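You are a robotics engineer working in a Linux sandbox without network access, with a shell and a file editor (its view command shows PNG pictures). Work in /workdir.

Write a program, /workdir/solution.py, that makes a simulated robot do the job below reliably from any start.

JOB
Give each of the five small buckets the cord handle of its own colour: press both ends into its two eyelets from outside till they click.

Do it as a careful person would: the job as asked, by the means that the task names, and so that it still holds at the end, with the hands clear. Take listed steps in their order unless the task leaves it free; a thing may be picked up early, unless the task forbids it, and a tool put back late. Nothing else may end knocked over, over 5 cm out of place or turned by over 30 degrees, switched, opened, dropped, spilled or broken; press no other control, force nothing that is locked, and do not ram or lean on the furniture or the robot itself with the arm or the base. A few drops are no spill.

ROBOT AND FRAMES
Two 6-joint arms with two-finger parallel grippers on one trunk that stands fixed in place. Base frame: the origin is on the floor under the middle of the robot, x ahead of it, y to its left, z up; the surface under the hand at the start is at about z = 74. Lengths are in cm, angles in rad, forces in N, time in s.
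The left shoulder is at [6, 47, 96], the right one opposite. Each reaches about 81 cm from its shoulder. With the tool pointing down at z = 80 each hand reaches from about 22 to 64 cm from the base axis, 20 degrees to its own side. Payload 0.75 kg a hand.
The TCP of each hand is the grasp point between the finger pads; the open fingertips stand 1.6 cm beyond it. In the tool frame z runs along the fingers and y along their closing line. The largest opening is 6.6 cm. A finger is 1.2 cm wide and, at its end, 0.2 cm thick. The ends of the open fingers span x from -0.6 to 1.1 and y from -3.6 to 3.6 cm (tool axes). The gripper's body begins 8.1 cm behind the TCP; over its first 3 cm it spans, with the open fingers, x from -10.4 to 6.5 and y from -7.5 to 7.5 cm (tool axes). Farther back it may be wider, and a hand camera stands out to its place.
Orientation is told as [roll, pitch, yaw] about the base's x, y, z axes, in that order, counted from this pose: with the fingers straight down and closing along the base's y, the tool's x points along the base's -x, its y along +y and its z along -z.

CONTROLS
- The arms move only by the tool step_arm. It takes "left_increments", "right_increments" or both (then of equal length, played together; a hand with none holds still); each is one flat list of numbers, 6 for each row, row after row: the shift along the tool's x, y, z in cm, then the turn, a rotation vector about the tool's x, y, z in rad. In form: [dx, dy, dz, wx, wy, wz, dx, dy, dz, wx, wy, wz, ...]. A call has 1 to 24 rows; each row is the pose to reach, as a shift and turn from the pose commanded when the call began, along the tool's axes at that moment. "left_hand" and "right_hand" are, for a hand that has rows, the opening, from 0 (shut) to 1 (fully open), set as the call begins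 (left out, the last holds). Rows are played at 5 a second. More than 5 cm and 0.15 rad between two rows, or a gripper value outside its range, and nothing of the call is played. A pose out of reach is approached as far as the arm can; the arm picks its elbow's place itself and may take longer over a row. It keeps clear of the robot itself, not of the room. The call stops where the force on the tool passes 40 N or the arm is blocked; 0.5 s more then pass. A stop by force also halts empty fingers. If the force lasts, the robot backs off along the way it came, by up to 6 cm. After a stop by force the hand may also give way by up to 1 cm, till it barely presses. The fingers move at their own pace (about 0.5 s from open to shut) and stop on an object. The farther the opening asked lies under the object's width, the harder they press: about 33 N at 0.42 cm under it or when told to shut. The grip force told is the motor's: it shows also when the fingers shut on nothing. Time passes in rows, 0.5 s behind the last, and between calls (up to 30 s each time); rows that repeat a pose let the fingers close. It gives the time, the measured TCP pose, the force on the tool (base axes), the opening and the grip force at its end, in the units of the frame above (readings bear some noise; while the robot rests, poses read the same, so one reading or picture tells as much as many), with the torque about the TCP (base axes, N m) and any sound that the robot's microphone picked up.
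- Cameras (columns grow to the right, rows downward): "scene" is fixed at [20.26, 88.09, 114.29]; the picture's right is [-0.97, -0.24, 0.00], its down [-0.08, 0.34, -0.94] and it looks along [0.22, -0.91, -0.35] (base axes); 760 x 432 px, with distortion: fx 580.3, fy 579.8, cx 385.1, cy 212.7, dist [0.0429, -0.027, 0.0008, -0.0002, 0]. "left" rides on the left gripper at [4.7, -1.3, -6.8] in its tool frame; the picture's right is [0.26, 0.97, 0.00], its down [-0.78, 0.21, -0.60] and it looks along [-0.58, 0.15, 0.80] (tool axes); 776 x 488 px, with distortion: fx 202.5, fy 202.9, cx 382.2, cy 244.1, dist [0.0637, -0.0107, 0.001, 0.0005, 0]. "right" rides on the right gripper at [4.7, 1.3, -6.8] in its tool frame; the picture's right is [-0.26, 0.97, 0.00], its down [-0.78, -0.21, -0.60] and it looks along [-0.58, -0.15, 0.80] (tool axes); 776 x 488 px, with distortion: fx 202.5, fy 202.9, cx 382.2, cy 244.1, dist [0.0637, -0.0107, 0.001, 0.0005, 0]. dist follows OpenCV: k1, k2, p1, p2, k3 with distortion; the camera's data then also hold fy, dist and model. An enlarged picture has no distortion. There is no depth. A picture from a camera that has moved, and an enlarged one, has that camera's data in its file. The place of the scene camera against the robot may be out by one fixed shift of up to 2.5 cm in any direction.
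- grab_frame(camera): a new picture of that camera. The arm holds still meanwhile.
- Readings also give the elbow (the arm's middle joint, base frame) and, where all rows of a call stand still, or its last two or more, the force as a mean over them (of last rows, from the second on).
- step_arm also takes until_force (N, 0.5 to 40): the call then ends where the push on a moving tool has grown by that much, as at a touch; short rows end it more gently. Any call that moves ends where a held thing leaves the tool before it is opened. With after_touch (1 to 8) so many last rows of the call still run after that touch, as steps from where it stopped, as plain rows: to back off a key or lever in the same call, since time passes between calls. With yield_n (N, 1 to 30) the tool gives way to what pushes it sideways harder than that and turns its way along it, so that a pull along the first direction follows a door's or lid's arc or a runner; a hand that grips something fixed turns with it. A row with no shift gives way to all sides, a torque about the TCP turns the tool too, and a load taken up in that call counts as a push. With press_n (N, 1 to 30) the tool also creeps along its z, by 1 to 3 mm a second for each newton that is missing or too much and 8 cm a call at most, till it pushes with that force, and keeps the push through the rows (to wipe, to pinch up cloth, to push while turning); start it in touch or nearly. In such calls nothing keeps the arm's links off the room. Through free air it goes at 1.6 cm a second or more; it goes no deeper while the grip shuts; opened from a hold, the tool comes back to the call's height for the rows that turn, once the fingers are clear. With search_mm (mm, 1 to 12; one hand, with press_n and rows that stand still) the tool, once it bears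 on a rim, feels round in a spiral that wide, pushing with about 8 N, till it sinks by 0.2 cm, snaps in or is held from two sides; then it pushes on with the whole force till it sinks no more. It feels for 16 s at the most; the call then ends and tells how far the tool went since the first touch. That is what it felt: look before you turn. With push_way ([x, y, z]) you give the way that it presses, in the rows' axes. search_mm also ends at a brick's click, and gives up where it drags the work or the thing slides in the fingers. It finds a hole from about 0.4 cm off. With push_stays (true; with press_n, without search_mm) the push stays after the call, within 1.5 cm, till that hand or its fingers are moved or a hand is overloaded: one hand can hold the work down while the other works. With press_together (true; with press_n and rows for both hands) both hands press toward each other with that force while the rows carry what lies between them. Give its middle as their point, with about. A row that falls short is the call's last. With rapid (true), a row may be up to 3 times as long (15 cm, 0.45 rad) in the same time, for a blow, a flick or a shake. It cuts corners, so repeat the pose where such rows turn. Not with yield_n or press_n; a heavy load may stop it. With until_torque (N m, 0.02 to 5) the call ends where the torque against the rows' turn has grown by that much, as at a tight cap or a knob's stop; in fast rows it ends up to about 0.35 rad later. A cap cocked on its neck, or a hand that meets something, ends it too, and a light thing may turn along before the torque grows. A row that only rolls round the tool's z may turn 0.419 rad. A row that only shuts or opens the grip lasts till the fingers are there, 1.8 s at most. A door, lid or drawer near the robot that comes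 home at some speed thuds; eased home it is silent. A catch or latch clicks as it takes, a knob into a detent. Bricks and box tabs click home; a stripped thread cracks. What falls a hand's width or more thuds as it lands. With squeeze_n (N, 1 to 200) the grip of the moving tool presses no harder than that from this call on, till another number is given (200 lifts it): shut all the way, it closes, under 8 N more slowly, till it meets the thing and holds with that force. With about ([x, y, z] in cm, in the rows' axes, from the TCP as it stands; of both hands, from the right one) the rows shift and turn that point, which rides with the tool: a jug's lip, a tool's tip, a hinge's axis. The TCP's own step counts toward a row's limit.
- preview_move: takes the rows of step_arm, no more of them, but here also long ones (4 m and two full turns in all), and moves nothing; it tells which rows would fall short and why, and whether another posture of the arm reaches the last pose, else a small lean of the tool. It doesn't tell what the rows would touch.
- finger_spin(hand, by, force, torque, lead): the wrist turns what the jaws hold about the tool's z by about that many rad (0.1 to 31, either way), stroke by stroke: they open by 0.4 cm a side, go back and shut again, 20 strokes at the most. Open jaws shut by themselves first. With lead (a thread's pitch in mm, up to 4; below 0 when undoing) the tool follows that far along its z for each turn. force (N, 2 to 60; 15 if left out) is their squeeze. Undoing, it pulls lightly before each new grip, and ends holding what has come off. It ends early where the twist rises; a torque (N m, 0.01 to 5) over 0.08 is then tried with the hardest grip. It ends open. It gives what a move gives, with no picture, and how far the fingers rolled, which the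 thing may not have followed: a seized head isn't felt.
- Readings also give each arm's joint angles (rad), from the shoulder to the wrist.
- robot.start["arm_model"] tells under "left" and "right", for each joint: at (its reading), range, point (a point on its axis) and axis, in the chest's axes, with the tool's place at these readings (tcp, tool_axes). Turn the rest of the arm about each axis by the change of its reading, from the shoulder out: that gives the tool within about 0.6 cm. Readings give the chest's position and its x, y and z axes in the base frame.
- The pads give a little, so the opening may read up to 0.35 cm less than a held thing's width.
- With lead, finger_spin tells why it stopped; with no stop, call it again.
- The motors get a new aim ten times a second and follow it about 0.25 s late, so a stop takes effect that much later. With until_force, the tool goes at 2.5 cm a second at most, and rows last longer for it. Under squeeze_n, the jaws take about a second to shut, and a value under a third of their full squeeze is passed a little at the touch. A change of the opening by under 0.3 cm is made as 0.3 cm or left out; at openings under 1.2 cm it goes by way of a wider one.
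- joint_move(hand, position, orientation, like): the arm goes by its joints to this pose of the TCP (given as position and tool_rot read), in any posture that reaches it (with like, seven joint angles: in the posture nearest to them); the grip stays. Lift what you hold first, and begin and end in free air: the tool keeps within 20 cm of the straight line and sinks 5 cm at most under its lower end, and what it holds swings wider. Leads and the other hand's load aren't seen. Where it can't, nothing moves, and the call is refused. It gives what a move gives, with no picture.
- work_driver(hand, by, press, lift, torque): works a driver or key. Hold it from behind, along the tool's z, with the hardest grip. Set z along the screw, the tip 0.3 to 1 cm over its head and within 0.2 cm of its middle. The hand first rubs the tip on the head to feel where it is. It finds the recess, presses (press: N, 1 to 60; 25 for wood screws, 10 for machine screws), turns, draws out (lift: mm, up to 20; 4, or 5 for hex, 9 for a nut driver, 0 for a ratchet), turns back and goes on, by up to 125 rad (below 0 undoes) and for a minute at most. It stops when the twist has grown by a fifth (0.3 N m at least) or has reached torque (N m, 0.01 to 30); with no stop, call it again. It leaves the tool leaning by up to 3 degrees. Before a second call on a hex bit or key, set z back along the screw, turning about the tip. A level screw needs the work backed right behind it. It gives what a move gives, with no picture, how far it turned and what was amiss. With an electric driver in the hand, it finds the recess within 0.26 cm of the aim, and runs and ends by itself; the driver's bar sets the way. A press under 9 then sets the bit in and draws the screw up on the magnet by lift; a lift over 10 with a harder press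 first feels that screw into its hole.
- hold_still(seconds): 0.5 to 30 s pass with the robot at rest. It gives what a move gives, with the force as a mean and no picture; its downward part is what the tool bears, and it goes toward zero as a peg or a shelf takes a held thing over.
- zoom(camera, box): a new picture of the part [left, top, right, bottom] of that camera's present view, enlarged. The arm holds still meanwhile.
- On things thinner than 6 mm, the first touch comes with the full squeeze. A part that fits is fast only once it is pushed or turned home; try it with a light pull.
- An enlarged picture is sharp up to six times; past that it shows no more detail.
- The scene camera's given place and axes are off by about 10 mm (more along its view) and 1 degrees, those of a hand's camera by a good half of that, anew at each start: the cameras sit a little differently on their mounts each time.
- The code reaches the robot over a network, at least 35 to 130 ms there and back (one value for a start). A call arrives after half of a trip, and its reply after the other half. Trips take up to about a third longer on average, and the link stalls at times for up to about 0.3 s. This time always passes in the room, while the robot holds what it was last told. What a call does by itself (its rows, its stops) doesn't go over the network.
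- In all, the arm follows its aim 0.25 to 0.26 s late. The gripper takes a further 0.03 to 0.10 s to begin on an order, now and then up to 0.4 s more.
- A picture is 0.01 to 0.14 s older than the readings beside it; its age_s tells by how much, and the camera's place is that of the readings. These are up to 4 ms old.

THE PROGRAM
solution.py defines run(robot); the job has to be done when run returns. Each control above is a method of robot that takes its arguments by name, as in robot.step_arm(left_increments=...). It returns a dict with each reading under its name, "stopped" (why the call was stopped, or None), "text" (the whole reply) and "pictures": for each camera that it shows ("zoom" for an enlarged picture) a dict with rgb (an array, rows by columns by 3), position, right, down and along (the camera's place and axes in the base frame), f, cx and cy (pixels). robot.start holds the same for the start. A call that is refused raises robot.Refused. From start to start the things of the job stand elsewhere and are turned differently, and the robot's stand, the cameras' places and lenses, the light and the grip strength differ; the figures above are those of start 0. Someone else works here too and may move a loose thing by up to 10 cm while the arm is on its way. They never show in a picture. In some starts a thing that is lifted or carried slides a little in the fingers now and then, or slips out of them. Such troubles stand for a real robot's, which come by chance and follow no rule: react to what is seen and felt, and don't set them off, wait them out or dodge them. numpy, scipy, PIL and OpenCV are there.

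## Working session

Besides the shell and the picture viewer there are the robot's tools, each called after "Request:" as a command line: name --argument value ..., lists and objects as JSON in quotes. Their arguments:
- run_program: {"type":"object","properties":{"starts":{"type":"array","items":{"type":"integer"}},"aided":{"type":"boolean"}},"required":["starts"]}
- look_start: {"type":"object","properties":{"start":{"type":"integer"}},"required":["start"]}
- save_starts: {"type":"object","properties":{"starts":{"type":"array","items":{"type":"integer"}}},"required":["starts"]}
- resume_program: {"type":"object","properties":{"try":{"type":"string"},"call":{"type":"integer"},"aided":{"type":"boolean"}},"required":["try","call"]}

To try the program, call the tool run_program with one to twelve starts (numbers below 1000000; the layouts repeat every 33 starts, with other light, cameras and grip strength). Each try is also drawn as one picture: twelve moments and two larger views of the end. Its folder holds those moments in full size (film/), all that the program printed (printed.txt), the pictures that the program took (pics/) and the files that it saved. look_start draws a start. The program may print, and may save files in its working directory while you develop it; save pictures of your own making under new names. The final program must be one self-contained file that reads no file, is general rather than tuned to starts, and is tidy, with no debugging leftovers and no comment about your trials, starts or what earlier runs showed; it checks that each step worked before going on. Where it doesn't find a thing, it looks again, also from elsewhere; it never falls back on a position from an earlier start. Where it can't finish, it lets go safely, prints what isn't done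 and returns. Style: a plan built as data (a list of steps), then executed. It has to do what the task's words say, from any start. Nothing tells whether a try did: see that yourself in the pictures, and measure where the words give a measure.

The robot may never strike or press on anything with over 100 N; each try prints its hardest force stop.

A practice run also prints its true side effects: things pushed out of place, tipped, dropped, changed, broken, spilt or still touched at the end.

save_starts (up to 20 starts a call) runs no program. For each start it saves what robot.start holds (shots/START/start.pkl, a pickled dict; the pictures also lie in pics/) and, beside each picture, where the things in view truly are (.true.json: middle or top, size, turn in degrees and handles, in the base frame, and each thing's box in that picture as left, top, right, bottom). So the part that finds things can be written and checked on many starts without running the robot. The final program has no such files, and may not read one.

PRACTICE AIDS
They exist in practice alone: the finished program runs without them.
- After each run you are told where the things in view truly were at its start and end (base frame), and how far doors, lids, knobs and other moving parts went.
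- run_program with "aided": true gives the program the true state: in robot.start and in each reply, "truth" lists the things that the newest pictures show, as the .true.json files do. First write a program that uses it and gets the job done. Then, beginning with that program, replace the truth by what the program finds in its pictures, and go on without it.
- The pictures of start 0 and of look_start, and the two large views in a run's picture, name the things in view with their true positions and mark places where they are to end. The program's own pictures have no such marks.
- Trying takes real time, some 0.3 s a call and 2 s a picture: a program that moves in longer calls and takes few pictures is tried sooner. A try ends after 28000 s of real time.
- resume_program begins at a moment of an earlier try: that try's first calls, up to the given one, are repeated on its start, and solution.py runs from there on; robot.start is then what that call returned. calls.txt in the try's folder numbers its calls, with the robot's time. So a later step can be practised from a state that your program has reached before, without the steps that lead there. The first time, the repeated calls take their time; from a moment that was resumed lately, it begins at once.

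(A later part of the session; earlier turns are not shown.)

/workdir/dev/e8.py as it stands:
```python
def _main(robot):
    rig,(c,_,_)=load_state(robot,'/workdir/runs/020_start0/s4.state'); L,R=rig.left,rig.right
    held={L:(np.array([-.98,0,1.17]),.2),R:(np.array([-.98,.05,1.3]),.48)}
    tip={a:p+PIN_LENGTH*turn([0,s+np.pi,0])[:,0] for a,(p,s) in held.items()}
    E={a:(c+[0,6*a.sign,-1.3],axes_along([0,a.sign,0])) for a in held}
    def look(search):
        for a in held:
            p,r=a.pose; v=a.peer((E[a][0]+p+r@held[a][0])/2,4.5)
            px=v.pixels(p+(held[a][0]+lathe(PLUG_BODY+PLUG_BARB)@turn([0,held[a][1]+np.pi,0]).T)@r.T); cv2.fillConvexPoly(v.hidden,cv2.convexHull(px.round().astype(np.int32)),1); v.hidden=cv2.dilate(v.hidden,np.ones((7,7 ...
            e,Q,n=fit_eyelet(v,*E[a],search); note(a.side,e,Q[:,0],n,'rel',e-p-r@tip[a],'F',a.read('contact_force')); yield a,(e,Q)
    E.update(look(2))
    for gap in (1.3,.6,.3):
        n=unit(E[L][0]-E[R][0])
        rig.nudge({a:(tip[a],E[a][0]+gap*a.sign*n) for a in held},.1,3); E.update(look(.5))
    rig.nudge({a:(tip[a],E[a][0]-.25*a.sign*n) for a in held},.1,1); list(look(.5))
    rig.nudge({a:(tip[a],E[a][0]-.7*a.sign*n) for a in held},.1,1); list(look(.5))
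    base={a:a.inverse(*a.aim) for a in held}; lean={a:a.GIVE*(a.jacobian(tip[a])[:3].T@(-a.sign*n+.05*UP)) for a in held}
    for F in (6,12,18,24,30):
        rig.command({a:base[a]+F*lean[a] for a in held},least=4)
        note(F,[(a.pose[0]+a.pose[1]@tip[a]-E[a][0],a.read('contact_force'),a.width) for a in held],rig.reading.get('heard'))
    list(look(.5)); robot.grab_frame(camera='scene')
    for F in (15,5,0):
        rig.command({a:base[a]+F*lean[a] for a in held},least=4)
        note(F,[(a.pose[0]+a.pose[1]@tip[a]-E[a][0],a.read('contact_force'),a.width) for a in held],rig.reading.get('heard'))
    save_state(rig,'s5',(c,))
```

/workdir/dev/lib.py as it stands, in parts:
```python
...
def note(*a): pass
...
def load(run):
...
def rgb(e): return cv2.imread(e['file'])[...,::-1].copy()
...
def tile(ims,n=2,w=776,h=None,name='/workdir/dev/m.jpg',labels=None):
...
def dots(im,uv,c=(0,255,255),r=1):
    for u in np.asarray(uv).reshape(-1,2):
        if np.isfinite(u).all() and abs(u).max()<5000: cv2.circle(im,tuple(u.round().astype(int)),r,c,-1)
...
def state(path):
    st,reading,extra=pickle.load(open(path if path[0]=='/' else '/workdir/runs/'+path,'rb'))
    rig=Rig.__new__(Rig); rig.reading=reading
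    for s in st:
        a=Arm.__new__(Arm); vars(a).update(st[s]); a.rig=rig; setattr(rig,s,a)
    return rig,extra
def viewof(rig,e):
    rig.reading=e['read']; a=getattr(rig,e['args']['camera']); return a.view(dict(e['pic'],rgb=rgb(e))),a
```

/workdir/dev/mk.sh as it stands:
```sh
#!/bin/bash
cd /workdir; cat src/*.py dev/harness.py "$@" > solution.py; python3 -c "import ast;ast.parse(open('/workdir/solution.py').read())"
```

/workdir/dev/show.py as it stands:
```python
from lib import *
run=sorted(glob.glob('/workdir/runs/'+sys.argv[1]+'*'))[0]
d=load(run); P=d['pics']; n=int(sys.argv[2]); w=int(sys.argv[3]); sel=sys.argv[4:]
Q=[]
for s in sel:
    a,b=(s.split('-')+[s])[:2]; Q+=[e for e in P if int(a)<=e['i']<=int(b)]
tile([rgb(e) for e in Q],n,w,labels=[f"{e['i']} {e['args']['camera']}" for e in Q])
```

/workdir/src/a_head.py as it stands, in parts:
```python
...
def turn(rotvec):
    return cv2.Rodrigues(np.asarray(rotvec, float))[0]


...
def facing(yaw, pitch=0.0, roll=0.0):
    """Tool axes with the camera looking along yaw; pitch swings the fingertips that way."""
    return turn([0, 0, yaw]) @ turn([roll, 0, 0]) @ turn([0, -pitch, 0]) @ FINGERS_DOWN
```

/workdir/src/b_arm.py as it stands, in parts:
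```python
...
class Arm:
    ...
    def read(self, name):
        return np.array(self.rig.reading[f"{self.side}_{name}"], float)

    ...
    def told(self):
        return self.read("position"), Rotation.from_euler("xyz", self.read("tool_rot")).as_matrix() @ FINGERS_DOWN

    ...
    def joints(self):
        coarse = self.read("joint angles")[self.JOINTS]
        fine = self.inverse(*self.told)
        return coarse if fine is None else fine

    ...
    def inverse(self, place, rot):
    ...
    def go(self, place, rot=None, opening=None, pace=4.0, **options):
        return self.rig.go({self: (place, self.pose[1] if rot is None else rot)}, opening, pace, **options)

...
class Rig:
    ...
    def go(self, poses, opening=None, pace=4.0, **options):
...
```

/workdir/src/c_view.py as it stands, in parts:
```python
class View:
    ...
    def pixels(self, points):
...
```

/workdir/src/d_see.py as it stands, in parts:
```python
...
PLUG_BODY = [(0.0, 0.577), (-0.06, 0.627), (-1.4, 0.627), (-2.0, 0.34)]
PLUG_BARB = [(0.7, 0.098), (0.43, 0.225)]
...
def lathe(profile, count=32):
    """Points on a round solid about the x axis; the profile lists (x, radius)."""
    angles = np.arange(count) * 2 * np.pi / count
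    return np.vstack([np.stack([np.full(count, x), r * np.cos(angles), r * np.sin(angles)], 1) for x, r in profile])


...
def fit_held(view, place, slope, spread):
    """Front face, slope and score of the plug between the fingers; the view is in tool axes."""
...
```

View /workdir/dev/m.jpg

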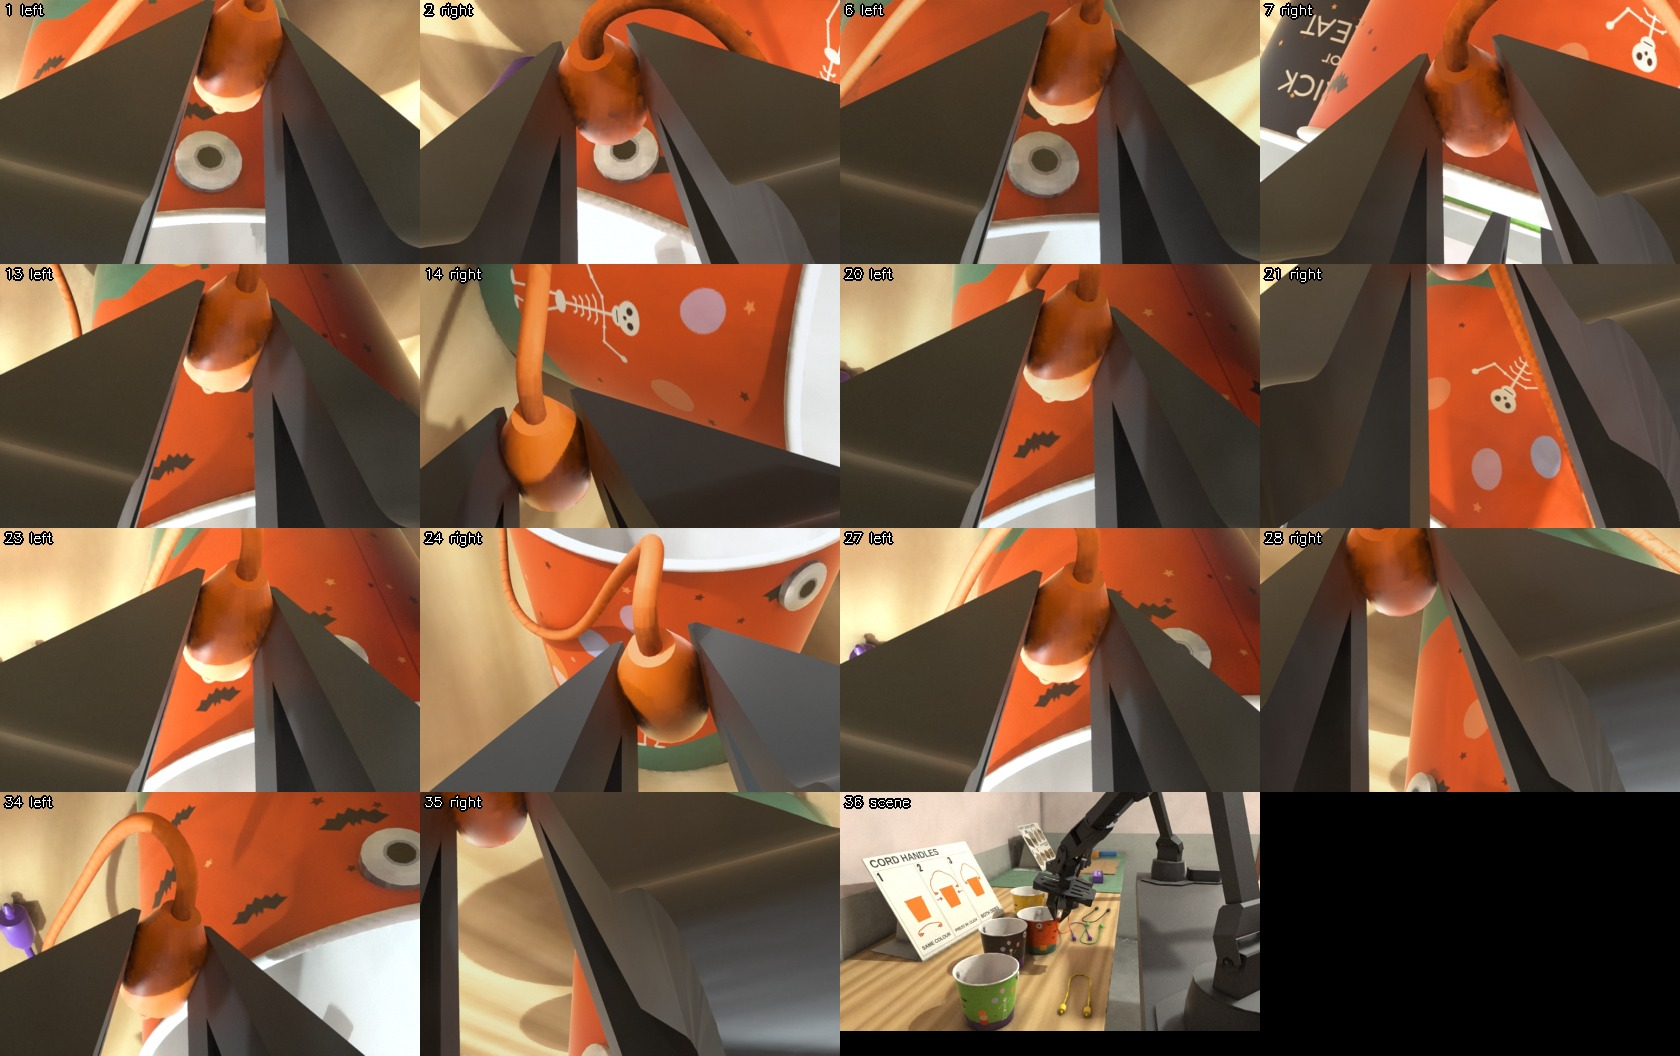

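```bash
cd /workdir/dev && cat > t15.py <<'E'
from lib import *
d=load('026_start0'); rig,_=state('020_start0/s4.state'); R=rig.right; L=rig.left
aim={a:a.aim for a in (L,R)}
for e in d['log'][:19]:
    if e['call']!='step_arm': continue
    rig.reading=e
    for a in (R,):
        inc=e['args'].get(a.side+'_increments')
        if inc: p,r=aim[a]; aim[a]=(p+r@inc[-6:-3],r@turn(inc[-3:]))
        print(e['i'],e['time_s'],len(inc or [])//6,'aim',aim[a][0].round(1),a.inverse(*aim[a]).round(2),'at',a.told[0],a.joints.round(2))
    t=[l for l in e['text'].split('\n') if not l.startswith(('left_','right_','time','chest'))]; print('   ',t)
E
python3 t15.py
```

```text
3 128.2 4 aim [41.5 -4.4 84.7] [0.84 0.5  1.89 2.49 0.16 3.06] at [41.46 -4.25 84.22] [0.85 0.52 1.88 2.51 0.14 3.05]
    ["left joints allow a turn about the tool's z of: [2.094, -4.014]", "right joints allow a turn about the tool's z of: [3.142, -2.967]"]
4 129.7 4 aim [41.  -3.  85.9] [ 0.96  0.51  1.71 -0.6   0.29 -0.05] at [40.88 -3.36 85.24] [ 0.95  0.51  1.72 -0.61  0.28 -0.04]
    ["right joints allow a turn about the tool's z of: [3.142, -2.967]"]
5 131.2 4 aim [41.4 -4.4 84.7] [0.83 0.5  1.9  2.46 0.2  3.11] at [41.42 -4.24 84.33] [ 0.84  0.52  1.89  2.43  0.18 -3.14]
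    ["right joints allow a turn about the tool's z of: [3.142, -2.967]"]
8 137.2 24 aim [41.6 -3.7 85.2] [ 0.86  0.5   1.85  2.45  0.09 -0.05] at [41.55 -4.01 84.49] [0.86 0.51 1.85 2.31 0.09 0.09]
    ["left joints allow a turn about the tool's z of: [2.094, -4.014]", "right joints allow a turn about the tool's z of: [6.283, 0.0]"]
9 138.5 23 aim [41.7 -3.1 85.6] [ 0.89  0.51  1.8  -0.7   0.02  0.04] at [41.66 -3.82 84.67] [0.86 0.51 1.83 2.02 0.07 0.11]
    ['right hand out of reach, approached as far as the arm can: row 3 (row 3: joint 6 at its end (1 is at the shoulder); short by 0.2 cm and 0.14 rad)', "left joints allow a turn about the tool's z of: [2.094, -4.014]", "right joints allow a turn about the tool's z of: [6.283, -0.175]"]
10 143.4 21 aim [40.3 -0.4 87.3] [0.89 0.5  1.79 2.03 0.14 0.12] at [43.6  -6.66 83.88] [ 0.85  0.51  1.85 -1.76  0.09  0.39]
    ["left joints allow a turn about the tool's z of: [2.094, -4.014]", "right joints allow a turn about the tool's z of: [5.934, -0.349]"]
11 148.8 24 aim [42.3 -2.9 86.5] [ 0.92  0.5   1.77 -1.22  0.13  0.17] at [41.13 -4.54 84.07] [0.82 0.51 1.85 1.63 0.17 0.06]
    ["left joints allow a turn about the tool's z of: [2.094, -4.014]", "right joints allow a turn about the tool's z of: [6.109, 0.0]"]
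12 149.9 2 aim [42.5 -3.1 86.4] [ 0.92  0.5   1.8  -1.69  0.11  0.37] at [40.85 -4.36 84.01] [0.83 0.51 1.83 1.3  0.15 0.13]
    ["left joints allow a turn about the tool's z of: [2.094, -4.014]", "right joints allow a turn about the tool's z of: [6.109, 0.0]"]
15 155.5 22 aim [39.9 -2.5 88.5] [0.74 0.5  1.71 1.23 0.57 0.15] at [42.03 -7.28 85.47] [ 1.    0.51  1.99 -2.19  0.57  0.27]
    ["left joints allow a turn about the tool's z of: [2.094, -4.014]", "right joints allow a turn about the tool's z of: [5.934, -0.175]"]
16 159.4 24 aim [41.2 -2.4 88. ] [ 1.07  0.52  1.76 -1.55  0.49  0.02] at [41.58 -6.28 85.77] [0.62 0.57 1.92 1.97 0.74 0.09]
    ['right hand out of reach, approached as far as the arm can: row 16 (row 16: joint 6 at its end (1 is at the shoulder); short by 0.2 cm and 0.07 rad)', "left joints allow a turn about the tool's z of: [2.094, -4.014]", "right joints allow a turn about the tool's z of: [6.109, 0.0]"]
17 160.7 3 aim [41.3 -2.4 87.9] [ 1.03  0.5   1.86 -2.12  0.42  0.19] at [41.59 -6.43 84.57] [0.62 0.57 1.83 1.62 0.65 0.08]
    ["left joints allow a turn about the tool's z of: [2.094, -4.014]", "right joints allow a turn about the tool's z of: [6.109, 0.0]"]
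18 166.4 24 aim [40.1 -1.3 88.5] [0.77 0.61 1.38 0.63 0.86 0.48] at [41.54 -8.   83.14] [ 1.02  0.54  1.9  -1.66  0.52  0.54]
    ["left joints allow a turn about the tool's z of: [2.094, -4.014]", "right joints allow a turn about the tool's z of: [5.585, -0.349]"]
19 167.8 6 aim [39.8 -1.  88.7] [0.72 0.56 1.73 1.61 0.68 0.17] at [41.34 -8.13 82.88] [ 0.97  0.53  1.76 -0.85  0.49  0.09]
    ['right hand out of reach, approached as far as the arm can: row 4 (row 4: joint 6 at its end (1 is at the shoulder); short by 0.1 cm and 0.07 rad)', "left joints allow a turn about the tool's z of: [2.094, -4.014]", "right joints allow a turn about the tool's z of: [6.109, 0.0]"]
```

```bash
cd /workdir && python3 - <<'E'
s=open('dev/e8.py').read()
s=s.replace("    held={L:","""    log=_pk.load(open('/workdir/runs/020_start0/log.pkl','rb'))['log']
    for e in log[:17:-1]:
        for a in (L,R):
            inc=e['args'].get(a.side+'_increments')
            if inc: p,r=a.aim; r=r@turn(inc[-3:]).T; a.aim=(p-r@inc[-6:-3],r)
    rig.reading=log[16]; rl,rr=facing(-1.57,.2),facing(1.57,.48)
    rig.go({L:([33,c[1]+10,86],rl),R:([33,c[1]-10,86],rr)})
    rig.go({L:([c[0]-.3,c[1]+9.6,84.2],rl),R:([c[0]-.3,c[1]-9.6,83.9],rr)},pace=1.5); note(L.joints,R.joints)
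    held={L:""",1)
open('dev/e8.py','w').write(s)
E
dev/mk.sh dev/e8.py
```

```text
(no output)
```

Request:
resume_program --try "020_start0" --call 80

```text
start 0: the program ran to its end; ended at 156 s after 35 calls; force stops 0; side effects: treat orange is still touched; cord orange a is still touched; cord orange b is still touched; picture: runs/027_start0/film.png
truly, at the start (base frame, cm): cord handle middle [31.6, -5.0, 74.3]; cord end middle [29.0, -13.3, 74.6], turned -2.0 degrees; cord end middle [33.6, -13.5, 74.6], turned 178.0 degrees; cord handle middle [32.6, -22.9, 74.3]; cord end middle [27.8, -30.1, 74.6], turned -16.0 degrees; cord end middle [32.3, -31.6, 74.6], turned 160.0 degrees; cord handle middle [31.4, 12.8, 74.3]; cord end middle [30.3, 21.5, 74.6], turned -6.0 degrees; cord end middle [35.0, 20.8, 74.6], turned 169.0 degrees; cord handle middle [30.3, 25.8, 74.3]; cord end middle [27.6, 34.1, 74.6], turned 4.0 degrees; cord end middle [32.4, 34.3, 74.6], turned 179.0 degrees; cord handle middle [36.1, -9.4, 74.3]; cord end middle [31.4, -2.0, 74.6], turned 18.0 degrees; cord end middle [36.1, -0.6, 74.6], turned -166.0 degrees; small bucket middle [51.1, 17.9, 79.4], turned -99.0 degrees
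truly, at the end (base frame, cm): cord handle middle [31.6, -5.0, 74.3]; cord end middle [29.0, -13.3, 74.6], turned -2.0 degrees; cord end middle [33.6, -13.5, 74.6], turned 178.0 degrees; cord handle middle [32.6, -22.9, 74.3]; cord end middle [27.8, -30.1, 74.6], turned -16.0 degrees; cord end middle [32.3, -31.6, 74.6], turned 160.0 degrees; cord handle middle [38.5, 7.4, 78.6]; cord end middle [40.9, 0.3, 83.1], turned 136.0 degrees; cord end middle [40.9, 14.0, 83.1], turned -4.0 degrees; cord handle middle [30.5, 25.8, 74.3]; cord end middle [27.6, 34.1, 74.6], turned 4.0 degrees; cord end middle [32.5, 34.3, 74.6], turned -179.0 degrees; cord handle middle [36.1, -9.4, 74.3]; cord end middle [31.4, -2.0, 74.6], turned 18.0 degrees; cord end middle [36.1, -0.6, 74.6], turned -166.0 degrees; small bucket middle [41.0, 7.3, 79.4], turned 1.0 degrees
```

```bash
cd /workdir && sed 's/array//g' runs/027_start0/log.txt; cd dev; python3 show.py 027 4 420 1-200
```

```text
[1] go left [33.  16.5 86. ] err [ 0.14 -0.2   0.26] F [-1.8  1.2  1.6] w 1.12
[1] go right [33.  -3.5 86. ] err [-0.05 -0.04 -0.04] F [0.2 0.4 2.1] w 1.12
[2] go left [40.2 16.1 84.2] err [-0.09  0.06  0.02] F [-3.1  2.3  0.2] w 1.12
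[2] go right [40.2 -3.1 83.9] err [-0.02 -0.02  0.11] F [-4.3 -4.2  1. ] w 1.12
[2] [ 0.676  0.448  1.705  0.184  0.859 -1.035] [ 0.765  0.631  1.446  0.56   0.782 -1.047]
[3] left [40.477 12.86  83.144] [-0.054  0.998 -0.018] 46 rel [ 0.368 -1.4   -0.135] F [-3.1  2.3  0.2]
[4] right [41.162  0.406 83.408] [-0.016 -0.995 -0.103] 16 rel [1.032 1.362 0.101] F [-4.3 -4.2  1. ]
[4] nudge left [ 0.3  -0.1  -0.16]
[4] nudge right [1.1  0.06 0.13]
[5] nudge left [-0.08  0.02  0.02]
[5] nudge right [ 0.02 -0.12 -0.08]
[6] nudge left [-0.07  0.    0.05]
[6] nudge right [ 0.01 -0.04  0.04]
[7] left [40.562 12.809 83.144] [-0.054  0.998 -0.016] 40 rel [ 0.087 -1.344  0.073] F [ 0.9 -2.2  0. ]
[8] right [41.286  1.273 83.063] [-0.026 -0.994 -0.104] 24 rel [ 0.064  2.129 -0.336] F [1.8 1.5 0.6]
[8] nudge left [ 0.05 -0.75  0.08]
[8] nudge right [ 0.1   1.53 -0.34]
[9] nudge left [-0.08 -0.1  -0.02]
[9] nudge right [-0.01 -0.06 -0.33]
[10] nudge left [-0.06  0.03 -0.01]
[10] nudge right [-0.08 -0.05 -0.16]
[12] left [40.559 12.736 83.078] [-0.081  0.995 -0.06 ] 23 rel [-0.016 -0.641 -0.085] F [ 1.  -0.5 -0.2]
[13] right [41.299  1.368 83.054] [-0.051 -0.993 -0.102] 8 rel [-0.052  0.655 -0.124] F [2.2 2.2 1.3]
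[13] nudge left [-0.04 -0.34 -0.08]
[13] nudge right [-0.03  0.36 -0.12]
[14] nudge left [-0.05 -0.1  -0.08]
[14] nudge right [-0.01  0.11  0.08]
[15] nudge left [-0.13 -0.02 -0.1 ]
[15] nudge right [-0.14 -0.11 -0.2 ]
[17] left [40.557 12.692 83.052] [-0.098  0.994 -0.058] 14 rel [-0.068 -0.277 -0.086] F [ 2.  -0.6  0.4]
[18] right [41.381  1.916 82.94 ] [-0.142 -0.983 -0.116] 6 rel [ 0.039  0.804 -0.17 ] F [ 2.9  2.  -0.5]
[18] nudge left [-0.05 -0.53 -0.09]
[18] nudge right [ 0.02  1.05 -0.17]
[20] left [40.658 12.631 83.083] [-0.107  0.993 -0.049] 14 rel [-0.01  -0.013  0.08 ] F [-0.1  1.3  6.7]
[21] right [41.906  1.815 82.961] [-0.141 -0.983 -0.115] 2 rel [0.105 0.186 0.05 ] F [ 1.5 -2.3  3.3]
[21] nudge left [-0.06 -0.65  0.05]
[21] nudge right [-0.47  0.99  0.03]
[23] left [40.94  12.24  82.818] [ 0.05   0.994 -0.094] 7 rel [ 0.01  -0.294 -0.215] F [-0.4  6.2  6.7]
[24] right [41.889  1.833 83.021] [-0.142 -0.983 -0.115] 2 rel [-0.287 -0.063  0.102] F [ 2.9 -5.5  1.5]
[25] 6 [(([ 0.34 , -0.232,  0.018]), ([ 0. , 10.6,  1.4]), 1.12), (([ 0.665,  0.056, -0.022]), ([  3.1, -10. ,  -0.1]), 1.12)] None
[26] 12 [(([ 0.346, -0.238, -0.008]), ([ 0.4, 16.4,  3.4]), 1.12), (([ 0.564,  0.066, -0.023]), ([  2.4, -17.8,   2.5]), 1.12)] None
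[27] HEARD snap
[27] 18 [(([ 0.169, -0.449,  0.007]), ([ 0.4, 21.2,  1.3]), 1.12), (([ 0.198,  0.306, -0.019]), ([ -0.2, -24.9,   3.4]), 1.12)] snap
[28] 24 [(([ 0.235, -0.558,  0.031]), ([ 1.7, 25.1,  2.9]), 1.12), (([-0.27 ,  0.689,  0.053]), ([ -0.8, -26.9,   0.4]), 1.12)] None
[29] 30 [(([ 0.209, -0.652,  0.088]), ([-0.8, 26.9, -0.2]), 1.12), (([-0.276,  0.815,  0.153]), ([  2.6, -24.8,   0.6]), 1.12)] None
[30] left [40.676 13.513 83.689] [-0.098  0.994 -0.058] 0 rel [-0.09   1.473  0.549] F [-0.8 26.9 -0.2]
[31] right [41.191  2.1   83.291] [-0.142 -0.983 -0.116] 0 rel [ 0.087 -0.631  0.198] F [  2.6 -24.8   0.6]
[33] 15 [(([ 0.003, -0.855,  0.105]), ([ 0.3, 15.2,  0.9]), 1.12), (([-0.367,  0.848,  0.096]), ([  1.9, -15.1,  -0.5]), 1.12)] None
[34] 5 [(([ 0.033, -0.804,  0.104]), ([0.2, 4.8, 1.7]), 1.12), (([-0.394,  0.897,  0.107]), ([ 2.5, -3.6,  0.5]), 1.12)] None
[35] 0 [(([ 0.087, -0.784,  0.086]), ([2.1, 0. , 3.7]), 1.12), (([-0.379,  0.81 ,  0.066]), ([-1. , -1.6,  0.3]), 1.12)] None
[35] STATE s5 after call 35
```

View /workdir/dev/m.jpg

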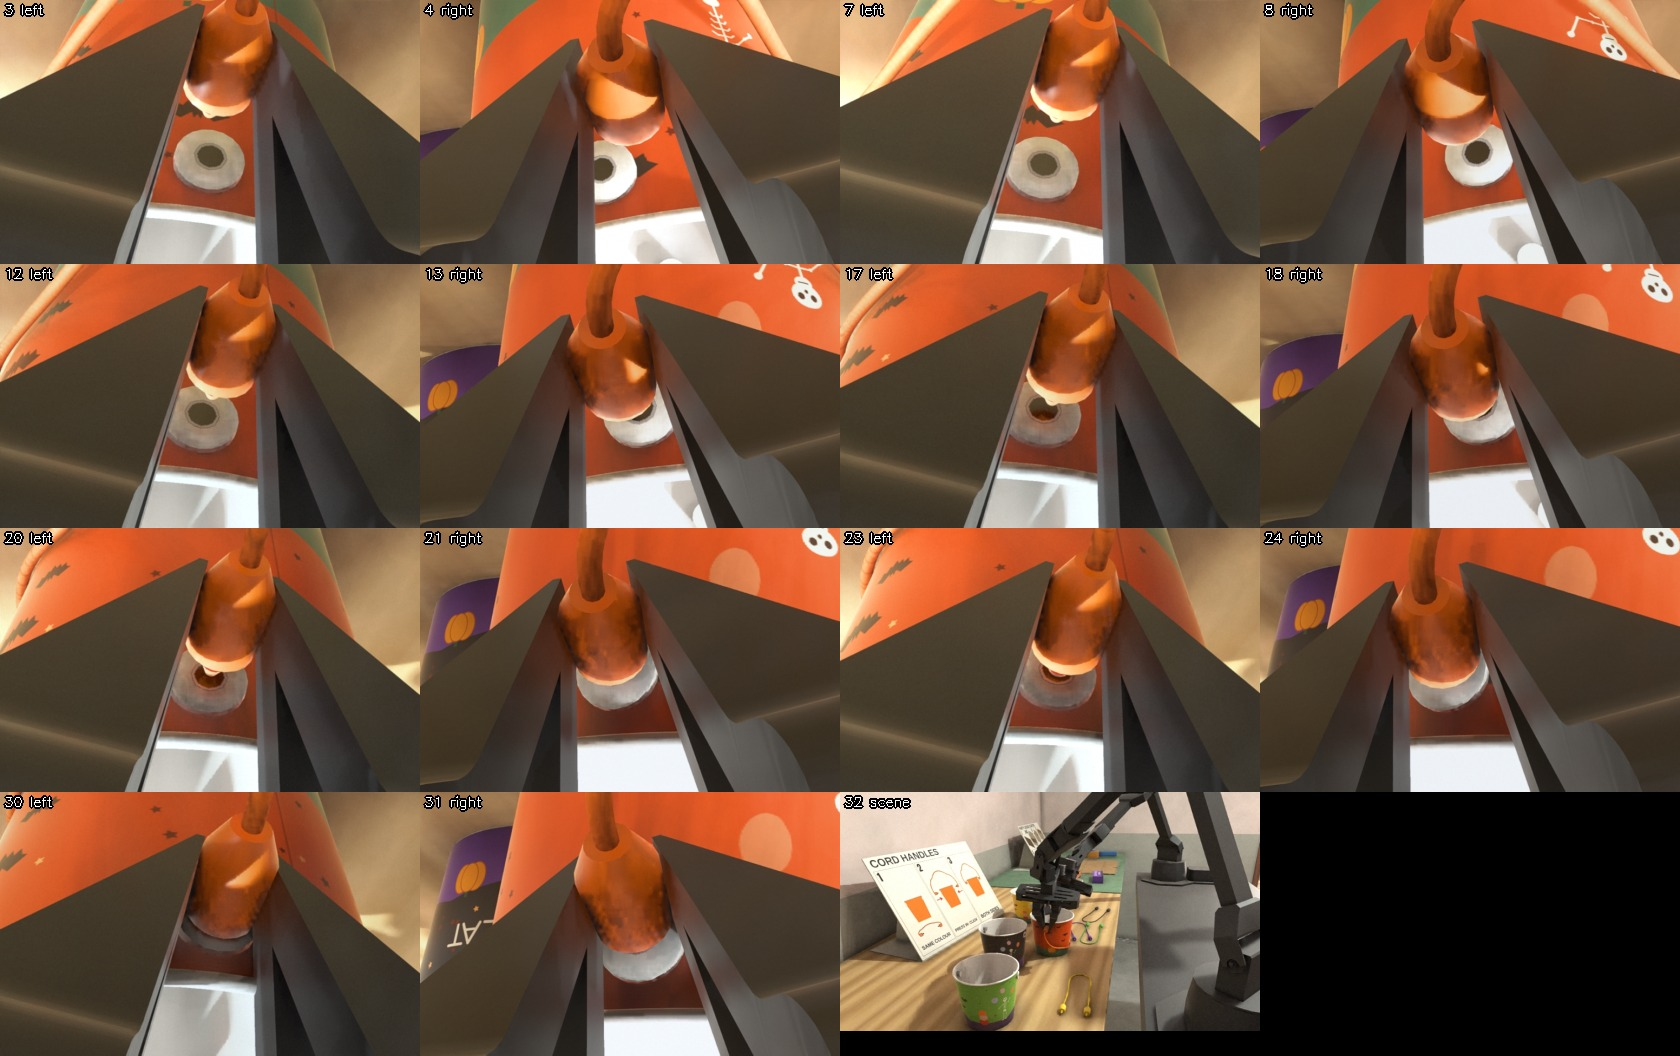

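```bash
cd /workdir/dev && cat > t16.py <<'E'
from lib import *
d=load('027_start0'); rig,_=state('027_start0/s5.state'); P={e['i']:e for e in d['pics']}; ims=[]
for i in (13,18,21,24,31,12,17,20,23,30):
    v,a=viewof(rig,P[i]); v.place,v.axes=a.mount
    g=([-.98,.05,1.3],.48) if a.sign<0 else ([-.98,0,1.17],.2)
    q,s,n=fit_held(v,np.array(g[0]),g[1],.5); print(i,q,s,n)
    im=rgb(P[i]); dots(im,v.pixels(q+lathe(PLUG_BODY[:1]+PLUG_BARB[:1]+PLUG_BODY[-1:],16)@turn([0,s+np.pi,0]).T)); c=v.pixels([-1,0,1.2]); ims.append(cv2.getRectSubPix(im,(340,470),tuple(map(float,c))))
tile(ims,5,340,470)
for e in d['log']:
    if e.get('heard'): print(e['text'])
E
python3 t16.py
```

```text
13 [-0.851  0.036  1.146] 0.516 0.5605735753337857
18 [-0.834  0.028  1.157] 0.528 0.5679757053812514
21 [-0.834  0.032  1.157] 0.528 0.5564705821153779
24 [-0.848  0.028  1.196] 0.528 0.5392289282628021
31 [-0.867  0.11   1.329] 0.6419999999999999 0.22238144788519904
12 [-1.016  0.044  1.696] 0.29000000000000004 0.5732369370048483
17 [-0.84  -0.028  1.151] 0.21800000000000003 0.5699447883137053
20 [-1.043  0.052  1.675] 0.23600000000000002 0.502648311896645
23 [-0.993  0.03   1.286] 0.134 0.5441842734472232
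30 [-0.68   0.028  1.172] 0.17 0.6256489150061827
time_s: 147.4
left_position: [40.74, 13.92, 84.07]
left_tool_rot: [0.12, -0.248, -1.604]
left_contact_force: [0.4, 21.2, 1.3]
left_torque: [0.39, 0.02, 0.0]
left_grip_width: 1.12
left_gripper_force: 33.7
left_joint angles: [0.714, 0.449, 0.0, 1.73, 0.171, 0.719, -0.991]
left_elbow: [19.9, 35.01, 120.41]
right_position: [42.08, -0.52, 83.86]
right_tool_rot: [-0.162, -0.642, 1.421]
right_contact_force: [-0.2, -24.9, 3.4]
right_torque: [-0.04, -0.04, -0.09]
right_grip_width: 1.12
right_gripper_force: 33.3
right_joint angles: [0.848, 0.628, 0.0, 1.552, 0.531, 0.374, -0.958]
right_elbow: [20.8, -30.2, 116.8]
left joints allow a turn about the tool's z of: [2.094, -4.014]
right joints allow a turn about the tool's z of: [4.014, -2.094]
chest position: [0.02, -0.0, 95.99]
chest axes: [[1.0, 0.0, 0.0], [0.0, 1.0, 0.0], [0.0, 0.0, 1.0]]
heard: snap
```

View /workdir/dev/m.jpg

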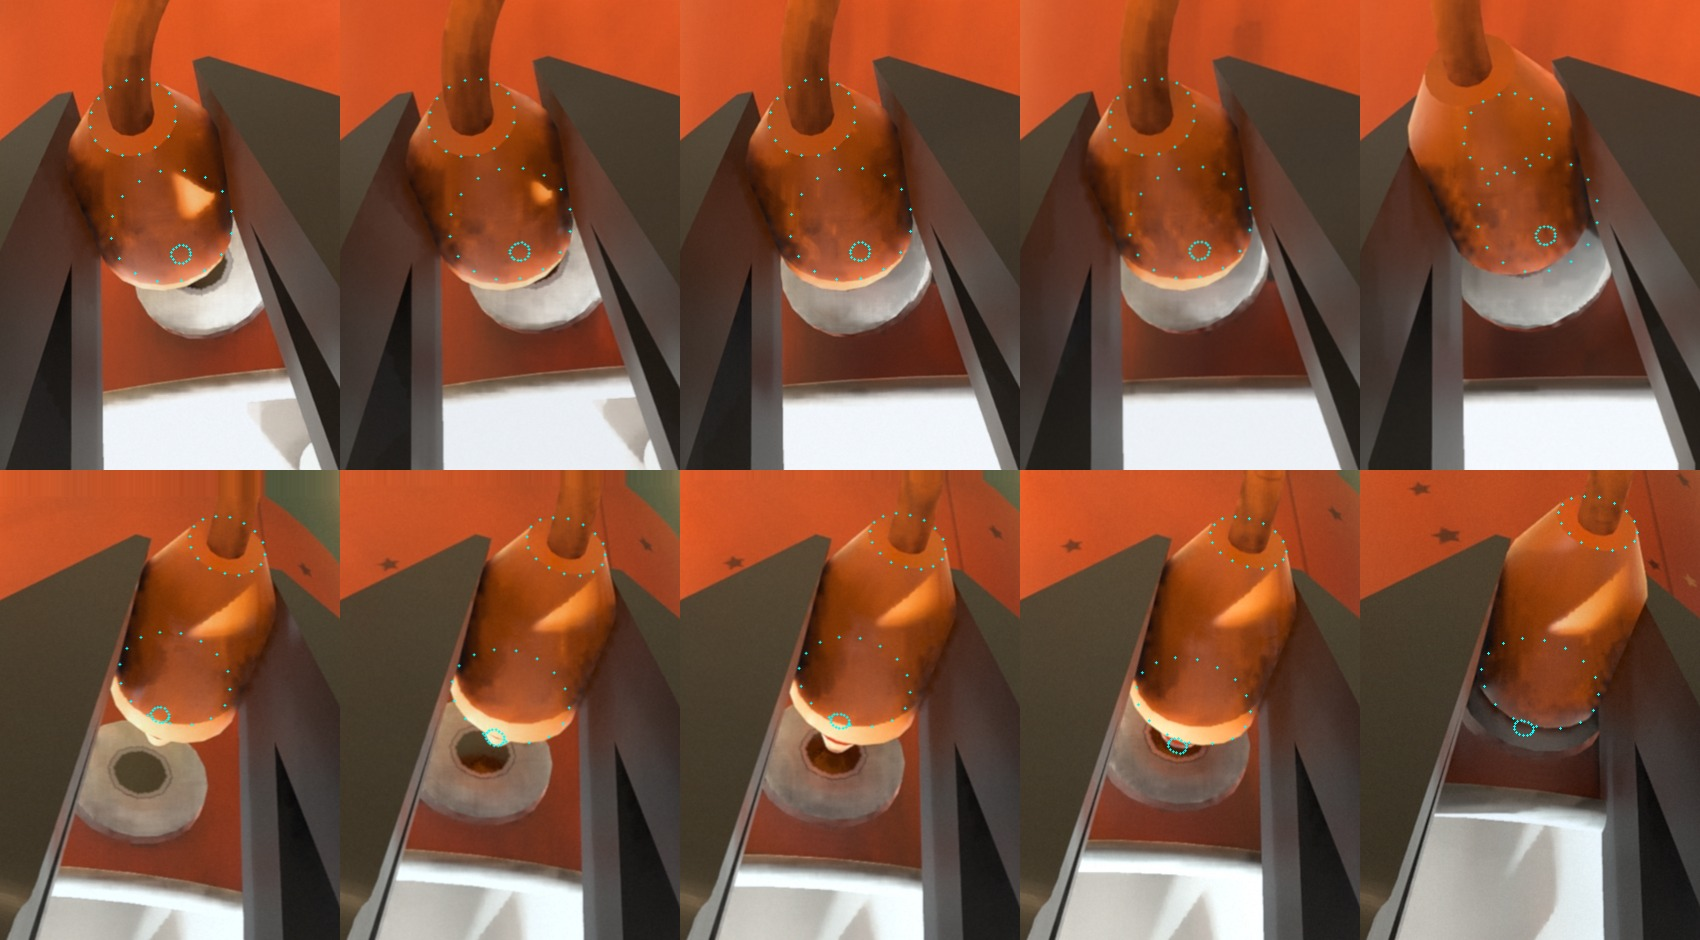

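```bash
cd /workdir && cat dev/e2.py; sed 's/array//g' runs/019_start0/log.txt | cut -c1-170
```

```text
def _main(robot):
    rig,B=load_state(robot,'/workdir/runs/009_start0/s1.state'); L,R=rig.left,rig.right
    # plug
    p=np.array([35,21,74.65]); rot=facing(1.4)
    L.go(p+[0,0,16],rot); L.go(p+[0,0,4.5]+2*heading(1.4),rot,3.2); v=L.peer(p,6)
    F=find_plugs(v,L.wood,'orange',p[:2]-3,p[:2]+3); note(F); q,Q,n=fit_plug(v,L.wood,'orange',*F[0][1:]); note('plug',q,Q[:,0],n)
    rot=facing(bearing(Q[:,0]),0.15); mid=q-.7*Q[:,0]
    L.go(mid-2.4*rot[:,2],rot); v=L.peer(q,4); q,Q,n=fit_plug(v,L.wood,'orange',q,Q); note('plug',q,Q[:,0],n); mid=q-.7*Q[:,0]
    L.go(mid-.9*rot[:,2],rot); v=L.peer(q,4); q,Q,n=fit_plug(v,L.wood,'orange',q,Q); p,r=L.pose; note('plug',q,Q[:,0],n,'in hand',r.T@(q-p),r.T@Q[:,0])
    L.grip(0); note(L.width,L.read('gripper_force')); L.peer(q,4); held=r.T@(q-p)
    for h in (6,12,20,28):
        L.go(mid+[0,0,h],rot); robot.grab_frame(camera='scene')
    p,r=L.pose; L.peer(p+r@held,4)
    L.go([35,25,100],facing(-1.57,.15)); robot.grab_frame(camera='scene')
    L.go([35,25,88],facing(-1.57,.15)); robot.grab_frame(camera='scene'); L.look()
    save_state(rig,'s2',(B,held))
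    b=np.r_[B[np.argmin(np.linalg.norm(B-[51.5,3],axis=1))],84.55]
    R.go(b+[-12,0,10],facing(0,.3)); v=R.peer(b,18); b,ax,sh=fit_rim(v,b); sc,e,Q=find_eyelet(v,b,UP); note('bucket',b,ax,sh,sc,bearing(Q[:,0]))
    ang=bearing(Q[:,0]); g=b+5.45*heading(ang)-[0,0,0.8]; rot=facing(ang-np.pi/2,0.5)
    R.go(g-5*rot[:,2],rot,4.0); v=R.look(); b2,ax,sh=fit_rim(v,b); note('again',b2,ax,sh); g=b2+5.45*heading(ang)-[0,0,1.32]-0.3*rot[:,2]
    R.go(g,rot); R.peer(g,6); R.grip(0); note(R.width); R.peer(g,6)
    p,r=R.pose; Z=turn([0,0,wrap(-np.pi/2-ang)]); c=np.array([35,0,b2[2]+2.5])
    R.go(p+[0,0,2.5],r); R.go(p+[-6,0,2.5],r); R.go(c+Z@(p-b2),Z@r); v=R.look(); robot.grab_frame(camera='scene'); note('carried',fit_rim(v,c))
    e=c+[0,6,-1.3]
    L.go(e+[0,7,1],facing(-1.57,.15)); L.look(); v=L.peer(e,5); e,Q,n=fit_eyelet(v,e,turn([0,0,1.57])); note('eye',e,Q[:,0],n)
    save_state(rig,'s3',(e,Q,held))
    for d in (1.5,.5):
        rot=facing(bearing(-Q[:,0]),.15); L.go(e+Q[:,0]*(d+.8)-rot@(held*[1,0,1]),rot); v=L.peer(e,4); e,Q,n=fit_eyelet(v,e,Q,.8); p,r=L.pose; note('eye',e,Q[:,0],n,r.T@(e-p))
    robot.grab_frame(camera='scene')
    save_state(rig,'s4',(e,Q,held))
[1] go right [39.5  2.9 94.6] err [-0.26  0.05 -0.51] F [-4.  -7.2 -1.5] w 6.59
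[2] bucket [51.565  2.951 84.367] [0.001 0.001 1.   ] 0.9166666666666666 0.9882497787475586 -3.0717794835100207
[2] -0.10779451016955038
[3] go right [47.2  6.8 87.4] err [-0.01 -0.07 -0.36] F [-4.2 -5.8  0.4] w 2.99
[4] again [51.448  3.177 84.376] [-0.007 -0.002  1.   ] 0.5625
[5] go right [47.1  7.  83.4] err [-0.02 -0.35 -1.16] F [2.3 3.3 1.5] w 2.99
[6] 0.11
[8] go right [47.2  6.8 84.7] err [0.22 0.26 1.11] F [ 2.9  4.6 -1.1] w 0.11
[9] go right [39.2  6.8 84.7] err [ 0.09  0.04 -0.5 ] F [ 3.7  7.1 -1.9] w 0.11
[10] go right [36.6  2.5 84.7] err [ 0.07  0.06 -0.27] F [ 5.1  6.3 -1.8] w 0.11
[11] carried (([40.46 ,  6.407, 86.492]), ([ 0.016, -0.079,  0.997]), np.float64(0.3541666666666667))
[12] go right [36.6  2.5 82.7] err [-0.05  0.02  0.41] F [1.7 0.9 1.5] w 0.11
[14] go right [36.6  2.5 88.7] err [-0.14 -0.1  -0.19] F [-0.1  1.5 -2.7] w 2.99
[15] go right [ 33 -20 100] err [-0.22  0.12  0.35] F [3.3 3.3 0.2] w 6.59
[16] go left [35.  21.  90.6] err [-0.06 -0.09 -0.15] F [-1.9  2.6 -0.6] w 6.59
[17] go left [35.2 22.  79.2] err [-0.24 -0.06 -0.04] F [ 0.1 -0.1  1.2] w 2.81
[18] plug [34.855 21.793 74.505] [0.136 0.99  0.031] 48
[19] go left [34.7 20.3 76.8] err [-0.21  0.1  -0.09] F [-1.9  2.1  0.2] w 2.81
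[20] plug [34.858 21.935 74.438] [0.139 0.99  0.03 ] 47
[21] go left [34.7 20.8 75.5] err [-0.16 -0.22  0.12] F [-1.  -1.8 12.2] w 2.81
[22] plug [34.83  21.876 74.392] [0.138 0.99  0.026] 45 in hand [-1.005 -0.115  1.504] [-0.974 -0.006  0.226]
[23] 1.12 32.5
[25] go left [34.7 21.  94.4] err [ 0.07 -0.23  0.09] F [ 1.2 -0.7 -2.6] w 1.12
[27] go left [ 34  20 126] err [-0.25  0.41  0.44] F [-0.2 -0.8 -1.8] w 1.12
[29] go right [38.5  7.8 98. ] err [ 0.22 -0.36 -0.29] F [-4.8 -3.8  0.7] w 6.59
[30] STATE s2 after call 30
[41] STATE s3 after call 41
```

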